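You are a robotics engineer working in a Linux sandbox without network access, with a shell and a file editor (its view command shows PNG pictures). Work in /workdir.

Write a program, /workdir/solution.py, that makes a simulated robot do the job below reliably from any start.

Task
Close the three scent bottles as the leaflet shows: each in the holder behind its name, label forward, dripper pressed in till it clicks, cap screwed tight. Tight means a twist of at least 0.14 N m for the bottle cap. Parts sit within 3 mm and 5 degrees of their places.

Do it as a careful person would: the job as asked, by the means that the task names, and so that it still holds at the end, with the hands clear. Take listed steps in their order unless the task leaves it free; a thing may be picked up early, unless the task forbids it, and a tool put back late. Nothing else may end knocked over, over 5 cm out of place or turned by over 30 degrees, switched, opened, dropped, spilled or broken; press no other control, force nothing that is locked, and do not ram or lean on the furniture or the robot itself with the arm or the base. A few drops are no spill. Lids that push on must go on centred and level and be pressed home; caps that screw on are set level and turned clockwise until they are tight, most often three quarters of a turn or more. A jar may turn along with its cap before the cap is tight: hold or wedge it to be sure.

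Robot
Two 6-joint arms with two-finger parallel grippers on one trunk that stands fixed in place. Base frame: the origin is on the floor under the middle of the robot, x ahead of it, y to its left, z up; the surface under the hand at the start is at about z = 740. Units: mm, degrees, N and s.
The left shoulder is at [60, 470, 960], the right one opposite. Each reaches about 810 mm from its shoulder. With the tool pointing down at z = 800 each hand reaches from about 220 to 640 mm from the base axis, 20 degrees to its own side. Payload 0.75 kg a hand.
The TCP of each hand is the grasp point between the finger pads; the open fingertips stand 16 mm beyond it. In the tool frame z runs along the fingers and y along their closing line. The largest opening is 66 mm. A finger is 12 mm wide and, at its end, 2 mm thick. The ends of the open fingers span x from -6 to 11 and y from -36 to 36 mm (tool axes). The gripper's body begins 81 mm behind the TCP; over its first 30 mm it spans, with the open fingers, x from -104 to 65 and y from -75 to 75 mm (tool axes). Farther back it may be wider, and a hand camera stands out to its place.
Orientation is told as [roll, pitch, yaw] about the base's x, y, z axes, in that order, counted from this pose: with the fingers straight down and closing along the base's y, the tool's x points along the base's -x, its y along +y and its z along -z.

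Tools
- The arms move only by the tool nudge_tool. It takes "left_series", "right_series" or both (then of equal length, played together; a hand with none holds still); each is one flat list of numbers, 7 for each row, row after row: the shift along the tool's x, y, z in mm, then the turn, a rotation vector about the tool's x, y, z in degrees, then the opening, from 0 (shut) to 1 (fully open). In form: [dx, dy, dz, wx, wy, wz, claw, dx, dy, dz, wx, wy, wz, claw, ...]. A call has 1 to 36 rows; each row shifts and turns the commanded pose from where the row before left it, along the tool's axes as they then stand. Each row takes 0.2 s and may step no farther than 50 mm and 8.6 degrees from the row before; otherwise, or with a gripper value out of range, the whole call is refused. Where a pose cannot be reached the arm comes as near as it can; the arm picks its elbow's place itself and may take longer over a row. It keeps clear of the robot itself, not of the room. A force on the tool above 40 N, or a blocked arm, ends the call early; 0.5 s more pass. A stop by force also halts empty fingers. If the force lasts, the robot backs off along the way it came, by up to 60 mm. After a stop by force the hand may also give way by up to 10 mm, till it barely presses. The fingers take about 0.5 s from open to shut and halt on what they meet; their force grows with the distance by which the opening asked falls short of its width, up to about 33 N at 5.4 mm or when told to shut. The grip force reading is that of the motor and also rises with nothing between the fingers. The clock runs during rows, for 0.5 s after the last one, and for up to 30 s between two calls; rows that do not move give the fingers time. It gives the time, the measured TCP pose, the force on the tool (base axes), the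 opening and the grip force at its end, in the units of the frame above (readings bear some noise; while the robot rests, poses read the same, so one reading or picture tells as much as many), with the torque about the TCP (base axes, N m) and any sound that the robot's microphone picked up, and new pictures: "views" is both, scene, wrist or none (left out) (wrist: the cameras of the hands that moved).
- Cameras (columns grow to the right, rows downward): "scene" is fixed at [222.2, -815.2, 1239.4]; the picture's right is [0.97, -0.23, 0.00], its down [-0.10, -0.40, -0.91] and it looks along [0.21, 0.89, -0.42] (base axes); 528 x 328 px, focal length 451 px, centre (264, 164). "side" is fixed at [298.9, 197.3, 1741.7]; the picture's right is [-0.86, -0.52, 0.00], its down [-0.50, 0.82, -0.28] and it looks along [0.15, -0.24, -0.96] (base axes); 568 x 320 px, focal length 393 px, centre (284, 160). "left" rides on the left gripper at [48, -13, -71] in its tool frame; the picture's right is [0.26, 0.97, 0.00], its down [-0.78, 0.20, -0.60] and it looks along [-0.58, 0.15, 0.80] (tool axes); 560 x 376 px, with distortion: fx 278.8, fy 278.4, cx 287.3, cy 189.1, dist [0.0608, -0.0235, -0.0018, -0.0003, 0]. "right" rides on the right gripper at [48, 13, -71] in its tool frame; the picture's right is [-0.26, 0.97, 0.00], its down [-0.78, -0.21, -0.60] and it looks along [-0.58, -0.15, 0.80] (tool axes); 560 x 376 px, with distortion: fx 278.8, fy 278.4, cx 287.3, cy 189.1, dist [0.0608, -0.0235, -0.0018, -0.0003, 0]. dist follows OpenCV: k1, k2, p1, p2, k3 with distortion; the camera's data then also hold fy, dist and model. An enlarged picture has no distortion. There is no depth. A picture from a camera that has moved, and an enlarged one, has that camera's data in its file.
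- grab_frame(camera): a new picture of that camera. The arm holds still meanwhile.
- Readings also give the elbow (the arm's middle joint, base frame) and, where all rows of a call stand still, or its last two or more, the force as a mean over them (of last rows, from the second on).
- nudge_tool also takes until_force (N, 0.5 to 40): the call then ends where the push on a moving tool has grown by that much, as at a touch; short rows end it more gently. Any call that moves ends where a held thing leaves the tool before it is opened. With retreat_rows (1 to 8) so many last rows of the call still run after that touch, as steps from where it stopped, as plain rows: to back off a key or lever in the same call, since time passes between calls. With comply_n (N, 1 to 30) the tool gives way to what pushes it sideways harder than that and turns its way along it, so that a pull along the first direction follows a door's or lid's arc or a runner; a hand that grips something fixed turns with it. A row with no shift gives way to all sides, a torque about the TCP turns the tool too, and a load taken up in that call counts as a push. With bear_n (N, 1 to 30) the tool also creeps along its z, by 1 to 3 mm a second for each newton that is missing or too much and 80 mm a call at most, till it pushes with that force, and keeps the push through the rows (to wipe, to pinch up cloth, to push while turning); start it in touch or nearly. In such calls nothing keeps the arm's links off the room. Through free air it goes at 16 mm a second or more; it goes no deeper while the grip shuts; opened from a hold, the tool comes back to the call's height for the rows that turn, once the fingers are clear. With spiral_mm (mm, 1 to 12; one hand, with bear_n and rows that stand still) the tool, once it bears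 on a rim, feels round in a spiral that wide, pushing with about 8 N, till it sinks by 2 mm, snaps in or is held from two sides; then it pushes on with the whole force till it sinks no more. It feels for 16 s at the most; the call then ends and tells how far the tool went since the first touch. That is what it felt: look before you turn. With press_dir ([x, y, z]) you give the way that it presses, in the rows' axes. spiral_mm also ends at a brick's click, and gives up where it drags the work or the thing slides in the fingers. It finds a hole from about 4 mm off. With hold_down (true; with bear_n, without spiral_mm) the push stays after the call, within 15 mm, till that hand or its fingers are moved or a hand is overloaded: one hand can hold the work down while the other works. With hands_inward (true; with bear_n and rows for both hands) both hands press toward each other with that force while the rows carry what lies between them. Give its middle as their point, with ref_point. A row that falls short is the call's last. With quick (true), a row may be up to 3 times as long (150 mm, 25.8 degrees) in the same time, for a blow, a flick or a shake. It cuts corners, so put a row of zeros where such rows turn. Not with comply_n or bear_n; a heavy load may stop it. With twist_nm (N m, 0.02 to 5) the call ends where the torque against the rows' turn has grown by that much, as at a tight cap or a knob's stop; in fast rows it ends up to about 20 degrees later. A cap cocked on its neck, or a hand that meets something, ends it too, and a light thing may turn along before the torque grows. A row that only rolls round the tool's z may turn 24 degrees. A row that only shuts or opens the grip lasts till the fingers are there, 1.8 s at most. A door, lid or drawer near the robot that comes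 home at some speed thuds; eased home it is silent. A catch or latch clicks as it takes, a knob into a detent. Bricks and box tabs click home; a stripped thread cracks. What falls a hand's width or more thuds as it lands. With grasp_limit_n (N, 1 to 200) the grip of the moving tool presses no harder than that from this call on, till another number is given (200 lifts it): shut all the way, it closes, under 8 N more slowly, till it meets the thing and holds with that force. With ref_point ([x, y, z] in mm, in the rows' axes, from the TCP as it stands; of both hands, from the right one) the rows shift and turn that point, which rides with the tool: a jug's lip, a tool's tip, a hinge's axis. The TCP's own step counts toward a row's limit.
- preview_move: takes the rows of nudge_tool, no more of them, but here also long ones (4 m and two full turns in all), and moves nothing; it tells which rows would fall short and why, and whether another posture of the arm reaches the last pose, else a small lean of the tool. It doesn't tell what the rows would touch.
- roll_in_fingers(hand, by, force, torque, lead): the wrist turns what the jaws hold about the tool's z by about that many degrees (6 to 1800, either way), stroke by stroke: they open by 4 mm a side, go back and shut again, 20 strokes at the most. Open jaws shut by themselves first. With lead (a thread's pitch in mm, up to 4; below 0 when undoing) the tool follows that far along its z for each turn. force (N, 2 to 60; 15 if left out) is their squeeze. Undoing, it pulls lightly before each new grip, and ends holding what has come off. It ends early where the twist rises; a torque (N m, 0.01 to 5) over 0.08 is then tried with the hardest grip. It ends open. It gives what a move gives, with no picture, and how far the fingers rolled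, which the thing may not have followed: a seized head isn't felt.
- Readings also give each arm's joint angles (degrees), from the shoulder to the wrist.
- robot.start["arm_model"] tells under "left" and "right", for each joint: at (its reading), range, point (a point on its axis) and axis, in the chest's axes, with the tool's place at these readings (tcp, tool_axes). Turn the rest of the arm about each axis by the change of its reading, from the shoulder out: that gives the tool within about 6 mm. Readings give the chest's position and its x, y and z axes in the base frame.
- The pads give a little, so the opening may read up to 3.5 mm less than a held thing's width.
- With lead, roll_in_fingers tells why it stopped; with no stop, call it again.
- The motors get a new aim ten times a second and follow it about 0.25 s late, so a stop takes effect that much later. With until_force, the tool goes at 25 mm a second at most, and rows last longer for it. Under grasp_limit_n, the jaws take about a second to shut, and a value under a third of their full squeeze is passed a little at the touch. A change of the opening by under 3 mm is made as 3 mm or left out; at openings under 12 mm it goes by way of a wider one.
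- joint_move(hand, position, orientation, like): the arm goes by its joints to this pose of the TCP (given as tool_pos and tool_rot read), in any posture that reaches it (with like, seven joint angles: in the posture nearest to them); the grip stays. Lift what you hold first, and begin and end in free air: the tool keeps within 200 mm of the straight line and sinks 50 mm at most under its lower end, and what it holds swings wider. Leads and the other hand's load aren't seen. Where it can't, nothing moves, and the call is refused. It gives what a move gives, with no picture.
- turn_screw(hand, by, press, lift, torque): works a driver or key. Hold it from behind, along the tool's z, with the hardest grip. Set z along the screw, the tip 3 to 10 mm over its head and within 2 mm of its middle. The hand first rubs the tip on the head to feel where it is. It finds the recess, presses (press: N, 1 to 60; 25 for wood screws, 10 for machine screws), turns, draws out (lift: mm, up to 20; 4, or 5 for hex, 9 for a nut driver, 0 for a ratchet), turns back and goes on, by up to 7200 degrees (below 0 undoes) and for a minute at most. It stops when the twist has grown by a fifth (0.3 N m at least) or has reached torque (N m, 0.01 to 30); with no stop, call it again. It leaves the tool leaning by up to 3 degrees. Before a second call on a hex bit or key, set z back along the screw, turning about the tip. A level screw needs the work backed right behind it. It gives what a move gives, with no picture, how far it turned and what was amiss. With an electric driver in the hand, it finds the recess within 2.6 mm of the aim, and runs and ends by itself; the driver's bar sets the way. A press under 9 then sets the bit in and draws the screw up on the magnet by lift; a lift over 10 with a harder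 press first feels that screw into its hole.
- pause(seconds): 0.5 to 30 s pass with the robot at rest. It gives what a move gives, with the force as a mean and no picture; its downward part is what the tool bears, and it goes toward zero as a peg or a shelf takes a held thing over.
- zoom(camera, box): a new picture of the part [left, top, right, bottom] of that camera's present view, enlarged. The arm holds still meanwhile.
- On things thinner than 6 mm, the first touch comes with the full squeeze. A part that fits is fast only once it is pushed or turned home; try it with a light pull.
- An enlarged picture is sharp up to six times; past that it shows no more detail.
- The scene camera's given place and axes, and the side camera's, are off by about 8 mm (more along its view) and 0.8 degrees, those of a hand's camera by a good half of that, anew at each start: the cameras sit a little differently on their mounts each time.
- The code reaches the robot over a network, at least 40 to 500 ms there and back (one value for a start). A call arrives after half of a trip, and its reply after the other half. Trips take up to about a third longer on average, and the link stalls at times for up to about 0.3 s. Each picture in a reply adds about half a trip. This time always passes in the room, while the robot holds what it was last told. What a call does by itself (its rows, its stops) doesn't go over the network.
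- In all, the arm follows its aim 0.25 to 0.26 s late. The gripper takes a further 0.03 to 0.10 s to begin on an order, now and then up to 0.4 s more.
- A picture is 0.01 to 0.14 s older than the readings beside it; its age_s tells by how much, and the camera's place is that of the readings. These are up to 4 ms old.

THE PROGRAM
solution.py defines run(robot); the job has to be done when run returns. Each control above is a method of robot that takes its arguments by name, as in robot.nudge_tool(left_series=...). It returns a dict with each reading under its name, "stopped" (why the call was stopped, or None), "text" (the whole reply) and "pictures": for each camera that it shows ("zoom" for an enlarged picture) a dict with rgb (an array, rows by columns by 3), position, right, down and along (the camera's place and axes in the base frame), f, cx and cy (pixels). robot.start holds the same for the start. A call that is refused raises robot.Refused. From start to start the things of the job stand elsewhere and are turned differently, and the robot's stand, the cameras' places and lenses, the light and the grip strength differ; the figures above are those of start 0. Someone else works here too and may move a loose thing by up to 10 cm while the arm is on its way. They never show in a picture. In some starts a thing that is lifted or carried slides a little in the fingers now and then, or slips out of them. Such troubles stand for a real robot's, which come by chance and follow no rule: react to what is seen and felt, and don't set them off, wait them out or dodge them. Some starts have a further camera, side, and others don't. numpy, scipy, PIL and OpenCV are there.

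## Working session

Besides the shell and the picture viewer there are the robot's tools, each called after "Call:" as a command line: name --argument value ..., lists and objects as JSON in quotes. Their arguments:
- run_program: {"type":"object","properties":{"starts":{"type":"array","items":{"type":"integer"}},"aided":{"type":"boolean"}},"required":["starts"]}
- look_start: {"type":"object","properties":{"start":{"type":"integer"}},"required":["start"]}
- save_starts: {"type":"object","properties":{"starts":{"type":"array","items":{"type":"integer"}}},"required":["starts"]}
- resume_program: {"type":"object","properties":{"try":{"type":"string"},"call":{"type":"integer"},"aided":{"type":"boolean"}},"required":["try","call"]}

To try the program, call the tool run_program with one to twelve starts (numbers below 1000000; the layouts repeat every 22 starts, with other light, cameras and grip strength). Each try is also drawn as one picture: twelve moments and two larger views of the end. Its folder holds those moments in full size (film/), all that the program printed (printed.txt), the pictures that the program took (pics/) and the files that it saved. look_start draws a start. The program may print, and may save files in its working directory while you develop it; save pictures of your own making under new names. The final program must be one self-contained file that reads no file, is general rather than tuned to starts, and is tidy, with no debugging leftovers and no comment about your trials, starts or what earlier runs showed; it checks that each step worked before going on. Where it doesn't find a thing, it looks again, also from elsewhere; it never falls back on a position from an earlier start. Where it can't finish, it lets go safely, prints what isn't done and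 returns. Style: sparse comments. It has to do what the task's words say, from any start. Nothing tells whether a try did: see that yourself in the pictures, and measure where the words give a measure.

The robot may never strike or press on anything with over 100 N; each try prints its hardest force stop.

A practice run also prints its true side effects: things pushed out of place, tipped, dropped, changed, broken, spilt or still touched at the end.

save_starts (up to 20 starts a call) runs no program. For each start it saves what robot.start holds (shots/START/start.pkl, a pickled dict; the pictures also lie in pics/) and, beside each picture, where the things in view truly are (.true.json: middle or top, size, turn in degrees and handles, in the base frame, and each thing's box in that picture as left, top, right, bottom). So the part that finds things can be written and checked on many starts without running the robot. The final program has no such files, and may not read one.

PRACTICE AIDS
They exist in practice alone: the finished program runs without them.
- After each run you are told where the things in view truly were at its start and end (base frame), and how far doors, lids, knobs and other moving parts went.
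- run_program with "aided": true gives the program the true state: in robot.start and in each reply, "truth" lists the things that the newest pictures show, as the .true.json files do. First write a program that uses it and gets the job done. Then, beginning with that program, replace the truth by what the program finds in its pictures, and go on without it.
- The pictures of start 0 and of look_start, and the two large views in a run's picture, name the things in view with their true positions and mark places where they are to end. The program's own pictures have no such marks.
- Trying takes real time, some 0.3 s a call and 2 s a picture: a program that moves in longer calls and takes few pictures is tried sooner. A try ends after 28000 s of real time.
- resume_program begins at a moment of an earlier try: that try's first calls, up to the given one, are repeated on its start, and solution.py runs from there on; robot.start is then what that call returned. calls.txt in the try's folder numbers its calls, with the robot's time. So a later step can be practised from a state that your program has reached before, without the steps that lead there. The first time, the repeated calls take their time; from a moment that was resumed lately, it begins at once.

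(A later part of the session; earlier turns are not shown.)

```bash
cd /workdir && cat src/e_find.py src/f_cell.py
```

```text
# ---------------------------------------------------------------- finding the parts

LABEL_HUES = vec(49, 23, -130)


class Sighting:
    """A wide view, with its colours taken relative to the table's."""

    def __init__(self, view, holder):
        self.view = view
        self.clear = (~view.mask(view.screens, 3)).astype(np.float32)
        y = holder.pose.p[1]
        table = plane_grid((260, 660), (y - 300, y + 300), TABLE, 6)
        logs = np.log(view.image + 8)
        samples, shown = self.pick(logs, table)
        tone = logs - np.median(samples[shown] if shown.any() else logs.reshape(-1, 3), 0)
        light, cool, green = tone.mean(-1), tone[..., 2] - tone[..., 0], tone[..., 1] - tone[..., 0]
        self.tones = np.dstack([light, cool, green])
        wood = ramp(np.abs(cool), 0.26, 0.16) * ramp(np.abs(green), 0.14, 0.09) * ramp(light, -1.0, -0.8)
        self.classes = {
            "bottle": ramp(light, -0.25, -0.5) * ramp(green, -0.08, -0.2),
            "cap": ramp(light, -0.45, -0.75) * ramp(cool, -0.15, 0.05) * ramp(green, 0.7, 0.5),
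            "dripper": ramp(light, -0.6, -0.35) * ramp(cool, 0.15, 0.3) * ramp(cool, 1.1, 0.85),
            "table": np.maximum(wood, ramp(cool, 0.95, 1.15) * ramp(light, -0.5, -0.3))}

    def pick(self, image, points, clear=None):
        """The picture's values at some points, and which of them it shows."""
        uv = self.view.project(points)
        shown = (sample(self.clear if clear is None else clear, uv) > 0.9) & (self.view.depth(points) > 20)
        return sample(image, uv), shown

    def unhidden(self, body, blockers):
        """Where in the picture neither the fingers nor nearer things hide a body."""
        nearer = [s for b in blockers if self.view.depth(b.centre) < self.view.depth(body.centre) for s in b.solids()]
        return self.clear * ~self.view.mask(nearer, 1)


def agreement(sightings, kind, points):
    """The share of the pictures that show a kind's colour at the points."""
    votes, count = 0.0, 0.3
    for sighting in sightings:
        values, shown = sighting.pick(sighting.classes[kind], points)
        weight = shown * np.minimum(1, (380 / norm(points - sighting.view.pose.p)) ** 2)
        votes, count = votes + values * weight, count + weight
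    return votes / count


def hot_spots(sightings, kind, heights, radius, x, y):
    """Places where the pictures agree on a patch of a kind's colour, the clearest first."""
    step = 3.0
    maps = [agreement(sightings, kind, plane_grid(x, y, TABLE + height, step)) for height in heights]
    share = np.prod(maps, 0) ** (1 / len(maps))
    score = ndimage.gaussian_filter(share, 0.3 * radius / step) - 0.8 * ndimage.gaussian_filter(share, 2 * radius / step)
    peaks = np.argwhere((score == ndimage.maximum_filter(score, int(2.4 * radius / step))) & (score > 0.2))
    return [vec(x[0], y[0]) + step * peak for peak in sorted(peaks, key=lambda peak: -score[tuple(peak)])]


def fit_part(part, sightings, slack, blockers, reaches):
    """Fit a part to the nearest pictures that show it."""
    views = [s.view for s in sightings if s.pick(s.clear, part.centre[None])[1][0]]
    views = sorted(views, key=lambda view: norm(view.pose.p - part.centre))[:6]
    poses = [view.pose for view in views]
    for view in views:
        view.slack = vec(0, 0, 0, 1, 1, 1)
    part.loosen(slack)
    adjust(views, [part], reaches, blockers)
    for view, pose in zip(views, poses):
        view.pose, view.slack = pose, np.zeros(6)


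def read_label(bottle, sightings, blockers):
    """Add what the pictures show of the four faces, and turn the bottle's axes so that the label is on the -x one.

    While no label has been seen, the least seen face takes its place."""
    white = box((-20,), (-9, -3, 3, 9), (43.5, 47.7, 52))
    coloured = box((-20,), (-12, -10, 10, 12), (31, 35, 61, 65))
    for sighting in sightings:
        view, clear = sighting.view, sighting.unhidden(bottle, blockers)
        for face in range(4):
            pose = bottle.pose @ standing(0, 0, 0, 90 * face)
            ray = view.pose.p - pose(white.mean(0))
            facing = unit(ray) @ -pose.R[:, 0]
            (middle, a), (bands, b) = (sighting.pick(sighting.tones, pose(p), clear) for p in (white, coloured))
            if facing > 0.2 and min(a.mean(), b.mean()) > 0.4:
                whiteness = (ramp(middle[a, 0], -0.8, -0.4) * ramp(middle[a, 1], -0.1, 0.2)).mean()
                weight = a.mean() * min(1.0, facing * view.focal[0] / norm(ray)) ** 2
                bottle.faces[face] += weight * np.r_[1, whiteness, np.median(bands[b, 1:], 0)]
    seen, whiteness = bottle.faces[:, 0], bottle.faces[:, 1]
    misses = np.abs(wrap(heading_of(bottle.faces[:, 2:])[:, None] - LABEL_HUES))
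    labelled = whiteness / (seen + 0.04) * ramp(misses.min(1), 45, 25)
    face = labelled.argmax() if labelled.max() > 0.45 else (seen - whiteness).argmin()
    note("label", labelled, seen, bottle.faces[face, 2:] / max(seen[face], 1e-6))
    bottle.pose, bottle.faces = bottle.pose @ standing(0, 0, 0, 90 * face), np.roll(bottle.faces, -face, 0)
    bottle.scent = int(misses[face].argmin()) if labelled.max() > 0.45 else None
    bottle.shape = bottle_shape(bottle.scent)


PROBES = {"bottle": ((15, 50, 85), 17), "cap": ((8, 22), 14), "dripper": ((15,), 9)}
LYING_PROBES = {"bottle": (12, 28), "cap": (8, 22), "dripper": (11,)}


def find_seated(kind, seat, sightings, known):
    """The part of a kind that the pictures show at a seat, if any."""
    part = Part(kind, seat)
    fit_part(part, sightings, (0, 0, 0, 1.5, 1.5, 2), known, (4, 3, 2, 1.5))
    colour = agreement(sightings, kind, part.pose(np.outer(PROBES[kind][0], UP))).mean()
    note("seat", kind, desc(part.pose), part.match, colour)
    return part if part.match > 0.5 and colour > 0.4 else None


def rest_poses(kind, place, leans, shifts=(0,)):
    """Starting poses for a fit: each lean, turned every way that looks different."""
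    poses = []
    for lean in leans:
        headings = range(0, 360, 30) if lean % 180 else (0, 30, 60) if kind == "bottle" else (0,)
        poses += [resting(kind, place, heading, lean).shifted(shift * turn(UP * heading)[:, 0])
                  for heading in headings for shift in shifts]
    return poses


def fit_resting(kind, poses, sightings, blockers, coarse):
    """The part that fits best, of those started from some poses on the table."""
    tried = [Part(kind, pose) for pose in poses]
    for count, turning, doubt, reaches in ((len(tried), 15, 8, coarse), (6, 15, 8, coarse), (3, 5, 3, (2, 1.5, 1))):
        tried = tried[:count]
        for part in tried:
            fit_part(part, sightings, (0, 0, turning * part.sided, doubt, doubt, 1), blockers, reaches)
        tried.sort(key=lambda part: -part.match)
    return tried[0]


def find_parts(kind, count, sightings, x, y, known, fallen):
    """What may be parts of a kind on the table, apart from the known things, the likeliest first."""
    heights, radius = PROBES[kind]
    found = []

    def spots(heights, taken):
        return [spot for spot in hot_spots(sightings, kind, heights, radius, x, y)
                if not any(body.covers(spot, radius / 2) for body in taken)]

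    def add(poses, blockers, rank):
        part = fit_resting(kind, poses, sightings, blockers, radius * vec(0.6, 0.4, 0.25, 0.2))
        part.match *= ramp(agreement(sightings, kind, part.pose(np.outer(heights, UP))).mean(), 0.2, 0.5)
        part.match -= 0.04 * max(rank + 1 - count, 0)
        found.append(part)

    guesses = [Part(kind, standing(*spot)) for spot in spots(heights, known)[:count + 4]]
    for rank, guess in enumerate(guesses):
        later = guesses[rank + 1:count] if kind == "bottle" and not fallen else []
        add(rest_poses(kind, guess.pose.p, (0,)), known + found + later, rank)
    sure = [part for part in found if part.match > 0.7]
    if fallen and len(sure) < count:
        shifts = (-36, -12, 12, 36) if kind == "bottle" else (0,)
        for rank, spot in enumerate(spots(LYING_PROBES[kind], known + sure)[:2 * (count - len(sure)) + 2]):
            add(rest_poses(kind, spot, LEANS[kind][1:2], shifts), known + sure, rank)
    best = []
    for part in sorted(found, key=lambda part: -part.match):
        if part.match > (0.3 if fallen else 0.45) and not any(b.covers(part.centre, radius / 2) for b in known + best):
            best.append(part)
    note(kind, *[f"{p.centre[:2].round()}{p.pose.lean:.0f}:{p.match:.2f}" + "!" * (p not in best) for p in found])
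    return best


def find_mouth(cap, sightings, blockers):
    """Turn a cap's pose end for end if the pictures show that its dark, open end is the other one."""
    shades = []
    for end, outward in ((0.0, -1), (CAP.height, 1)):
        ratios = []
        for sighting in sightings:
            view, clear = sighting.view, sighting.unhidden(cap, blockers)
            (inner, a), (rim, b) = (sighting.pick(view.image, cap.pose(ring(r, end)), clear) for r in (8, 13.2))
            if outward * unit(view.pose.p - cap.pose(UP * end)) @ cap.pose.R[:, 2] > 0.2 and min(a.mean(), b.mean()) > 0.6:
                ratios.append((np.median(inner[a]) + 4) / (np.median(rim[b]) + 4))
        shades.append(min(ratios, default=0.52))
    note("mouth", shades)
    if shades[1] < shades[0]:
        cap.pose = cap.pose.turned(180 * cap.pose.R[:, 1], cap.centre)


class Relief:
    """Heights of everything that stands about, on a grid."""
    STEP, X, Y = 4.0, (100, 900), (-800, 800)
    BASE_FRONT, BASE_TOP = 205.0, 840.0

    def __init__(self, sightings, known):
        """The ground is raised wherever no picture shows the table through it, known things aside."""
        grid = plane_grid(self.X, self.Y, TABLE, 2 * self.STEP)
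        points = grid[:, :, None] + np.arange(0, 260, 12.0)[:, None] * UP
        solids = [solid for body in known for solid in body.solids()]
        votes = []
        for sighting in sightings:
            values, shown = sighting.pick(sighting.classes["table"], points, sighting.clear * ~sighting.view.mask(solids, 4))
            votes.append((values, shown & (norm(points - sighting.view.pose.p) < 700)))
        bare = sum((values * shown)[..., 0] for values, shown in votes) > 0.5 * sum(shown[..., 0] for _, shown in votes) - 0.01
        far_edge = ndimage.binary_opening(bare, np.ones((7, 7))) | (grid[..., 0] < 640)
        table, count = 0.0, 0.0
        for sighting, (values, shown) in zip(sightings, votes):
            eye = sighting.view.pose.p
            ends = eye + (points - eye) * ((eye[2] - TABLE) / np.maximum(eye[2] - points[..., 2:], 1))
            i, j = np.moveaxis(self.cells(ends) // 2, -1, 0)
            table, count = table + values * shown * far_edge[i, j], count + shown
        filled = np.cumprod((table < 0.2 * count + 0.01)[..., 1:], -1).sum(-1) * (count[..., 1] > 0)
        filled = ndimage.grey_opening(filled * (grid[..., 0] > self.BASE_FRONT + 40), 3)
        heights = np.where(grid[..., 0] < self.BASE_FRONT, self.BASE_TOP, TABLE + 12.0 * (filled + (filled > 0)))
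        self.heights = np.kron(heights, np.ones((2, 2)))

    def cells(self, points):
        index = np.round((points[..., :2] - vec(self.X[0], self.Y[0])) / self.STEP).astype(int)
        return np.clip(index, 0, (vec(np.ptp(self.X), np.ptp(self.Y)) / self.STEP).astype(int) - 1)


# ---------------------------------------------------------------- the work place

CALIBRATION_VIEWS = vec((0, 8, 935), (25, 25, 920), (-20, 38, 905), (-45, 30, 910), (-45, 8, 950), (-70, 33, 910),
                        (-90, 25, 925), (-105, 10, 960))
SURVEY_VIEWS = ((590, 300, 940, -105, 20), (470, 330, 1010, -90, 0), (330, 110, 1040, 0, -10), (330, 290, 1030, -60, 0))
FURTHER_VIEWS = ((300, 400, 1000, 0, -10), (480, 150, 960, -60, -5), (330, -20, 980, -40, -15))
KINDS = ("bottle", "dripper", "cap")


class Cell:
    """The arms, and what is known of the things on the table."""

    def __init__(self, robot):
        self.robot = robot
        self.arms = [Arm(robot, "left"), Arm(robot, "right")]
        self.holder, self.order, self.relief, self.parts = None, None, None, []

    def park(self, arm):
        pose = Pose(tool_axes(-20 * arm.sign, 5), (340, 420 * arm.sign, 990))
        if norm(arm.pose.p - pose.p) > 40:
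            arm.travel(pose)

    def travel(self, arm, target):
        self.park(self.arms[arm is self.arms[0]])
        arm.travel(target)

    def aimed(self, arm, target, heading, tilt, height, through=(0, 0, 22)):
        """The reachable tool pose at this height that comes nearest to showing the target behind a point of the tool."""
        R = tool_axes(heading, tilt)
        sight = R @ unit(through - arm.camera.p)
        camera = R @ arm.camera.p + UP * height
        p = target + sight * (camera[2] - target[2]) / sight[2] - R @ arm.camera.p
        return arm.pulled_in(Pose(R, p), 575)

    def placed(self, kind, slot):
        return next((part for part in self.parts if part.kind == kind and part.slot == slot), None)

    def seat(self, kind, slot):
        """Where a part comes to rest at a pocket."""
        if kind == "bottle":
            return self.holder.pose @ standing(0, (1 - slot) * POCKET_PITCH, POCKET_FLOOR)
        return standing(*self.placed("bottle", slot).pose(UP * (DRIPPER_HOME if kind == "dripper" else CAP_LOOSE)))

    def done(self, kind, slot):
        return any(part.kind == kind and part.slot == slot and part.home for part in self.parts)

    def due(self, kind):
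        """The pockets at which a part of this kind is the next to be made fast."""
        below = KINDS[:KINDS.index(kind)]
        return [slot for slot in range(3) if not self.done(kind, slot) and all(self.done(k, slot) for k in below)]

    def open_seats(self, kind):
        return [slot for slot in self.due(kind) if not self.placed(kind, slot)]

    def others(self, *left_out, slot=None):
        """The known things, but for some parts and what is at one pocket."""
        return [self.holder] + [part for part in self.parts if part not in left_out and (slot is None or part.slot != slot)]

    def find_holder(self, thorough):
        orders = list(itertools.permutations(range(3)))
        found = [spot_holder(View(picture), orders) for picture in self.robot.start["pictures"].values()]
        for arm, y in itertools.product(self.arms, (40, 160, -60)):
            if max(f[0] for f in found) > 1.6 and not thorough:
                break
            self.travel(arm, Pose(tool_axes(-10 * arm.sign, 15), (370, y * arm.sign, 990)))
            found.append(spot_holder(arm.snap(), orders))
        score, self.order, pose, _ = max(found, key=lambda f: f[0])
        if score < 1.2:
            raise Trouble("the holder was not found")
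        self.holder = Body(holder_shape(self.order), pose)

    def sight_holder(self, arm, offset):
        """Look at the holder from many sides. Returns the fingers' fit and the views with their measured poses."""
        target = self.holder.pose(vec(-20, 0, HOLDER_HEIGHT))
        arm.set_opening(MAX_OPENING)
        views, pairs = [], []
        for heading, tilt, height in CALIBRATION_VIEWS + offset:
            pose = self.aimed(arm, target, heading * arm.sign, tilt, height)
            if np.isfinite(arm.strain(pose.p, pose.R)):
                self.travel(arm, pose)
                wide = arm.snap()
                views.append(wide)
                guess = guess_camera(wide, self.holder, self.order)
                if guess:
                    pairs.append((wide, arm.snap((wide.pose @ guess.inv())(self.holder.surroundings(6))), guess))
        fingers = fit_fingers(views)
        sights = [(close, locate_camera(wide, close, guess, fingers[2], self.holder)) for wide, close, guess in pairs]
        sights = [(view, pose) for view, pose in sights if pose]
        if len(sights) < 4:
            raise Trouble(f"the {arm.side} camera did not see the holder well enough")
        return fingers, sights

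    def calibrate(self, offset):
        fingers, sights = {}, []
        for arm in self.arms:
            arm.set_error(np.zeros(len(ERROR_SLACK)))
            fingers[arm.side], found = self.sight_holder(arm, offset)
            sights += found
        misses = calibrate(self.arms, sights, fingers, self.holder)
        note("calibration", misses.round(1), self.holder.pose.p, self.holder.pose.yaw)
        if np.median(misses) > 4:
            raise Trouble("the arms could not be calibrated on the holder")

    def prepare(self):
        """Find the holder and calibrate on it, from other places if that fails."""
        for attempt, offset in enumerate(vec((0, 0, 0), (8, -4, 25), (-8, 4, 45))):
            try:
                self.find_holder(attempt > 0)
                return self.calibrate(offset)
            except Trouble as trouble:
                print("Trying again:", trouble)
        raise Trouble("the holder could not be measured")

    def look_round(self, stations):
        sightings = []
        for arm in sorted(self.arms, key=lambda arm: abs(arm.pose.p[1])):
            for x, y, z, heading, tilt in stations:
                pose = Pose(tool_axes(heading * arm.sign, tilt), (x, self.holder.pose.p[1] + y * arm.sign, z))
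                self.travel(arm, arm.pulled_in(pose, 575))
                arm.set_opening(MAX_OPENING)
                sightings.append(Sighting(arm.snap(), self.holder))
        return sightings

    def inspect(self, part, blockers):
        """Look closely at what may be a part, to see how it rests. Returns it, or None if it is something else."""
        arm = min(self.arms, key=lambda arm: norm(arm.shoulder - part.centre))
        sightings = []
        for heading in heading_of(part.centre - arm.shoulder) + vec(-50, 0, 50):
            self.travel(arm, self.aimed(arm, part.centre, heading, 12, TRAVEL_HEIGHT, (20, 0, 16)))
            arm.set_opening(MAX_OPENING)
            sightings.append(Sighting(arm.snap(Body(part.shape, part.pose).surroundings(18)), self.holder))
        poses = [part.pose, *rest_poses(part.kind, part.centre, LEANS[part.kind])]
        part = fit_resting(part.kind, poses, sightings, blockers, (5, 4, 3, 2))
        if part.kind == "cap":
            find_mouth(part, sightings, blockers)
        note("inspect", part.kind, part.centre, part.pose.lean, part.pose.yaw, part.match, part.seen)
        shot([s.view for s in sightings], [part])
        return part if part.match > 0.62 and part.seen > 30 else None

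    def gather(self, kind, sightings, before):
        """Note the parts of a kind that the pictures show. If things were known before, those that moved are inspected."""
        for slot in self.open_seats(kind):
            part = find_seated(kind, self.seat(kind, slot), sightings, self.others())
            if part:
                part.slot = None if kind == "bottle" else slot
                self.parts.append(part)
        wanted = 3 - sum(part.kind == kind for part in self.parts)
        y = self.holder.pose.p[1] + vec(-1, 1) * (500 if before else 440)
        found = find_parts(kind, wanted, sightings, (225, 730), y, self.others(), bool(before)) if wanted else []
        for k, part in enumerate(found):
            stayed = any(old.kind == kind and old.upright and norm(old.centre - part.centre) < 6 for old in before)
            if wanted and before and not (stayed and part.upright and part.match > 0.65):
                part = self.inspect(part, self.others() + found[k + 1:k + wanted])
            if wanted and part and not any(body.covers(part.centre, 3) for body in self.others()):
                self.parts.append(part)
                wanted -= 1

    def survey(self):
        """Find all loose parts and the heights of everything else, from more places if anything is amiss."""
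        before, sightings = self.parts, []
        for stations in [SURVEY_VIEWS + FURTHER_VIEWS] if before else [SURVEY_VIEWS, FURTHER_VIEWS]:
            sightings += self.look_round(stations)
            self.parts = [part for part in before if part.home]
            for kind in KINDS:
                self.gather(kind, sightings, before)
            if len(self.parts) == 3 * len(KINDS):
                break
        for part in self.parts:
            if part.kind == "bottle" and part.slot is None and part.upright:
                read_label(part, sightings, self.others(part))
        self.relief = Relief(sightings, self.others())
        keep(sightings)
```

```bash
cd /workdir && cat src/g_plan.py
```

```text
# ---------------------------------------------------------------- planning

HEADINGS, TILTS, ALL_TILTS = np.arange(0, 360, 5.0), np.arange(15, 61, 5.0), np.arange(-45, 66, 5.0)
REGRIP_COST = 3.0
FOOTPRINTS = {"bottle": 32.0, "dripper": 15.0, "cap": 21.0}

# A point of the fingers, the tip, goes this high on a part's axis and this far short of it. Fallen parts are pinched.
CORNER = vec(8.5, 0, 16)
Grip = namedtuple("Grip", "height short opening width tip tilts", defaults=(CORNER, TILTS))
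GRIPS = {"bottle": Grip(82.5, 2.0, 44, 20.5), "dripper": Grip(13.0, 2.5, 38, 18.9), "cap": Grip(9.0, 1.0, 46, 28.5)}
PINCHES = {"bottle": Grip(42.0, 0.0, 64, 38.0, vec(3.5, 0, 4), ALL_TILTS),
           "dripper": Grip(15.0, 0.0, 40, 18.9, vec(3.5, 0, 11.5), ALL_TILTS),
           "cap": Grip(15.0, 0.0, 52, 28.5, vec(3.5, 0, 8), ALL_TILTS)}

# A part is taken with the tool at a heading and tilt, and brought to a goal: at a pocket, or on the table if slot is None.
Move = namedtuple("Move", "cost part arm heading tilt goal slot")


def grasp_at(pose, heading, tilt, grip):
    """The tool's place and axes for gripping a part that has a pose."""
    R = tool_axes(heading, tilt)
    return pose(UP * grip.height) - grip.short * np.cross(R[..., 1], UP) - R @ grip.tip, R


class Obstacles:
    """Ceilings over everything that stands about, one for each safety margin."""
    MARGINS, COSTS = (4, 8, 14, 22), vec(0, 0.3, 1.2, 5, np.inf)

    def __init__(self, relief, bodies):
        self.cells = relief.cells
        heights = np.where(relief.heights > TABLE, relief.heights, 0).astype(np.float32)
        for solid in (solid for body in bodies for solid in body.solids()):
            patch = np.zeros(heights.shape, np.float32)
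            cv2.fillConvexPoly(patch, cv2.convexHull(self.cells(solid)[:, ::-1].astype(np.int32)), float(solid[:, 2].max()))
            heights = np.maximum(heights, patch)
        discs = [cv2.getStructuringElement(cv2.MORPH_ELLIPSE, (2 * round(m / relief.STEP) + 1,) * 2) for m in self.MARGINS]
        self.ceilings = np.dstack([cv2.dilate(heights, disc) + margin for disc, margin in zip(discs, self.MARGINS)])

    def lift_needed(self, points):
        """For each margin, by how much each set of points would have to rise to keep it."""
        i, j = np.moveaxis(self.cells(points), -1, 0)
        return (self.ceilings[i, j] - points[..., 2:]).max(-2)

    def cost(self, points):
        return self.COSTS[(self.lift_needed(points) > 0).sum(-1)]


def pose_costs(arms, obstacles, p, R, opening):
    """For each arm, the cost of tool poses that are reached from above."""
    costs = np.array([np.maximum(arm.strain(p, R), arm.strain(p + 30 * UP, R)) for arm in arms])
    able = np.isfinite(costs).any(0)
    if able.any():
        points = hand_points(opening) @ np.swapaxes(R[able], 1, 2) + p[able][:, None]
        low = points[:, -len(HAND_BODY):, 2].min(1) < TABLE + 12
        costs[:, able] += np.where(low, np.inf, obstacles.cost(points))
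    return costs


def grasp_costs(arms, obstacles, pose, grip):
    """The cost of each grasp of a part: by arm, tilt, and heading counted from the part's yaw."""
    tilt, heading = np.meshgrid(grip.tilts, HEADINGS + pose.yaw, indexing="ij")
    costs = pose_costs(arms, obstacles, *grasp_at(pose, heading, tilt, grip), grip.opening)
    return (costs + np.minimum(((tilt - 25) / 22) ** 2, 2.5)).astype(np.float32)


def free_places(cell, obstacles, radius):
    grid = plane_grid((310, 640), cell.holder.pose.p[1] + vec(-245, 246), TABLE, 35).reshape(-1, 3)
    footprint = np.vstack([ring(r, 0, 24) for r in np.arange(radius, 0, -15.0)])
    return [place for place in grid if obstacles.cost(place + footprint) == 0]


def cheapest(costs):
    return np.unravel_index(costs.argmin(), costs.shape)


class Planner:
    """Finds the next move for one kind of part: straight to a pocket, or to a free spot for a better grip."""

    def __init__(self, cell, kind):
        self.cell, self.kind, self.spots = cell, kind, None

    def costs(self, pose, bodies):
        return grasp_costs(self.cell.arms, Obstacles(self.cell.relief, bodies), pose, GRIPS[self.kind])

    def free_spots(self):
        """Spots on the table, each with its grasp costs by the part's yaw and the costs of turning a part there."""
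        if self.spots is None:
            obstacles = Obstacles(self.cell.relief, self.cell.others())
            turned = np.add.outer(*[np.arange(len(HEADINGS))] * 2) % len(HEADINGS)
            self.spots = []
            for place in free_places(self.cell, obstacles, FOOTPRINTS[self.kind]):
                plain = grasp_costs(self.cell.arms, obstacles, standing(*place), GRIPS[self.kind])
                costs = np.moveaxis(plain[..., turned], 2, 0)
                self.spots.append((place, costs, (plain + costs).min((1, 2, 3))[turned[-np.arange(len(HEADINGS))]]))
        return self.spots

    def plan(self, part, slot):
        seat = self.cell.seat(self.kind, slot)
        start = self.costs(part.pose, self.cell.others(part))
        end = self.costs(seat, self.cell.others(part, slot=slot))
        if any(other.slot is None and other.covers(seat.p, 5) for other in self.cell.parts if other is not part):
            end += np.inf
        way = end.argmin(2)
        if self.kind != "bottle":
            end = end.min(2, keepdims=True)
        a, t, g = cheapest(start + end)
        goal = seat if self.kind == "bottle" else standing(*seat.p, HEADINGS[way[a, t]] - HEADINGS[g])
        best = (np.inf if part.doubtful else (start + end).min(), (a, t, g), goal, slot)
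        for place, costs, turning in self.free_spots() if best[0] > REGRIP_COST + 1 else ():
            onward = (costs + end).min((1, 2, 3))
            onward = np.minimum(onward, (turning + onward).min(1) + REGRIP_COST)
            total = (start + costs).min((1, 2, 3)) + onward + REGRIP_COST
            total += 0.002 * (norm(place - part.pose.p) + norm(place - seat.p))
            if total.min() < best[0]:
                k = total.argmin()
                best = (total[k], cheapest(start + costs[k]), standing(*place, HEADINGS[k]), None)
        cost, (a, t, g), goal, slot = best
        return Move(cost, part, self.cell.arms[a], part.pose.yaw + HEADINGS[g], TILTS[t], goal, slot)

    def next_move(self):
        cell = self.cell
        loose = [part for part in cell.parts if part.kind == self.kind and part.slot is None and part.upright]
        slots = cell.open_seats(self.kind)
        moves = {(part, slot): self.plan(part, slot) for part in loose for slot in slots if part.scent in (None, cell.order[slot])}
        shares = [[moves[pair] for pair in zip(loose, order) if pair in moves] for order in itertools.permutations(slots)]
        share = min(shares, key=lambda share: sum(min(move.cost, 100) - 200 for move in share))
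        move = min(share, key=lambda move: move.cost, default=None)
        if move is None or not np.isfinite(move.cost):
            raise Trouble(f"no {self.kind} was found within reach")
        return move


def plan_righting(cell, part):
    """The first move of the cheapest way to stand a fallen part up, or None. The move's goal is a pose of the tool.

    Tilting the hand changes the part's lean by as much. Where that is not enough, it is laid down elsewhere first."""
    kind, grip = part.kind, PINCHES[part.kind]
    obstacles = Obstacles(cell.relief, cell.others(part))
    places = free_places(cell, obstacles, max(FOOTPRINTS[kind], 0.45 * part.shape.height))
    if not places:
        return None
    leans = np.unique(np.outer((-1, 1), LEANS[kind]))
    tables = {lean: [grasp_costs(cell.arms, obstacles, resting(kind, place, 0, lean), grip) for place in places]
              for lean in LEANS[kind]}
    costs = np.array([tables[abs(lean)] for lean in leans])
    angles = np.add.outer(leans, grip.tilts)
    errors = wrap(np.subtract.outer(angles, angles))
    mismatch = np.where(np.abs(errors) < 14, (errors / 4) ** 2, np.inf)

    # Costs go by lean, place, arm, tilt and heading; what is still to do from there by lean, place and heading.
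    to_do = np.where(leans == 0, 0, np.inf)[:, None, None] + np.zeros((len(places), len(HEADINGS)))
    for _ in range(2):
        ends = (costs + to_do[:, :, None, None]).min((1, 4))
        onward = (mismatch[:, None] + ends.swapaxes(0, 1)[:, None]).min((3, 4))
        to_do = np.minimum(to_do, (costs + onward[:, None, :, :, None]).min((2, 3)) + 2 * REGRIP_COST)
        to_do = np.minimum(to_do, np.roll(to_do[::-1], len(HEADINGS) // 2, 2))
    to_do += 0.5 * np.minimum(to_do, 40).mean(2, keepdims=True) + 0.003 * norm(np.array(places) - part.centre)[:, None]
    ends = costs + to_do[:, :, None, None]
    best_ends = ends.min((1, 4)).swapaxes(0, 1)

    # The jaws straighten a part that lies a little askew. A small one can be gripped any way, but is then only moved.
    start = grasp_costs(cell.arms, obstacles, part.pose, grip)
    options = []
    for g, heading in enumerate(HEADINGS):
        lean = np.abs(leans - part.pose.lean * (1 if abs(wrap(heading)) < 90 else -1)).argmin()
        askew = abs(wrap(heading, 180)) * part.sided
        total = start[:, :, g, None, None] + mismatch[lean] + best_ends[:, None] + min(askew / 6, 4) ** 2
        if askew > 20:
            total[:, :, (np.arange(len(leans)) != lean) | (kind == "bottle")] = np.inf
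        options.append((total.min(), heading, cheapest(total)))
    cost, heading, (a, t, lean, end_t) = min(options, key=lambda option: option[0])
    s, g = cheapest(ends[lean, :, a, end_t])
    p, R = grasp_at(resting(kind, places[s], HEADINGS[g], leans[lean]), HEADINGS[g], grip.tilts[end_t], grip)
    note("righting", kind, part.centre, part.pose.lean, part.pose.yaw, "cost", cost, cell.arms[a].side, heading, grip.tilts[t], "->", places[s], HEADINGS[g], grip.tilts[end_t], leans[lean])
    return Move(cost, part, cell.arms[a], part.pose.yaw + heading, grip.tilts[t], Pose(R, p), None) if np.isfinite(cost) else None


def easiest_spot(cell, arm):
    """Where on the table the held part is best stood, with the grip that it has."""
    part, hold = arm.held, arm.grasp.inv()
    obstacles = Obstacles(cell.relief, cell.others(part))
    R = turn(np.outer(HEADINGS, UP))
    options = [(np.inf, None)]
    for place in free_places(cell, obstacles, FOOTPRINTS[part.kind]):
        costs = pose_costs([arm], obstacles, place + R @ hold.p, R @ hold.R, arm.opening + 20)[0]
        options.append((costs.min() + 0.01 * norm(place - arm.pose.p), standing(*place, HEADINGS[costs.argmin()])))
    _, goal = min(options, key=lambda option: option[0])
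    if goal is None:
        raise Trouble(f"there is no room to stand a {part.kind}")
    return goal


def carry_way(arm, obstacles, start, goal, turning, opening):
    """Poses of the held part from above its start to above a goal, as low as what lies between allows."""
    hold = arm.grasp.inv()
    load = np.vstack([hold(hand_points(opening)), arm.held.shape.points[::3]])
    low = max(start.p[2], goal.p[2])
    along = np.linspace(0, 1, 31)
    R = turn(np.outer(start.yaw + turning * along, UP))
    middle = (start.p + goal.p) * vec(0.5, 0.5, 0) + UP * low
    ways = []
    for via in middle + box(*[np.arange(-140, 141, 35)] * 2, (0,)):
        corners = np.array([np.r_[start.p[:2], low], via, np.r_[goal.p[:2], low]])
        lengths = np.r_[0, np.cumsum(norm(np.diff(corners, axis=0)) + 0.01)]
        places = np.array([np.interp(along * lengths[-1], lengths, c) for c in corners.T]).T
        lift = max(obstacles.lift_needed(load @ np.swapaxes(R, 1, 2) + places[:, None])[:, 2].max(), 0)
        strain = arm.strain(places + UP * lift + R @ hold.p, R @ hold.R).max()
        ways.append((lift + 0.2 * lengths[-1] + 10 * min(strain, 50), corners + UP * lift, lengths))
    _, corners, lengths = min(ways, key=lambda way: way[0])
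    shares = eased(int(1.5 * max(lengths[-1] / 18, abs(turning) / 6)) + 2)
    return [standing(*[np.interp(s * lengths[-1], lengths, c) for c in corners.T], start.yaw + turning * s) for s in np.r_[0, shares]]


def stroke_plan(cell, cap):
    """The arm, tilt, first heading and length of the strokes that turn a cap on its bottle."""
    obstacles = Obstacles(cell.relief, cell.others(slot=cap.slot))
    costs = grasp_costs(cell.arms, obstacles, standing(*cap.pose.p), GRIPS["cap"]) + TILTS[:, None] / 30
    plans = []
    for steps in (4, 6, 9, 12, 15, 18):
        worst = np.max([np.roll(costs, k, 2) for k in range(steps + 1)], 0)
        a, t, g = cheapest(worst)
        plans.append((worst.min() + 25 / steps, cell.arms[a], TILTS[t], HEADINGS[g], 5 * steps))
    cost, *plan = min(plans, key=lambda plan: plan[0])
    note("strokes", cost, plan[0].side, *plan[1:])
    if not np.isfinite(cost):
        raise Trouble("the cap is out of reach")
    return plan
```

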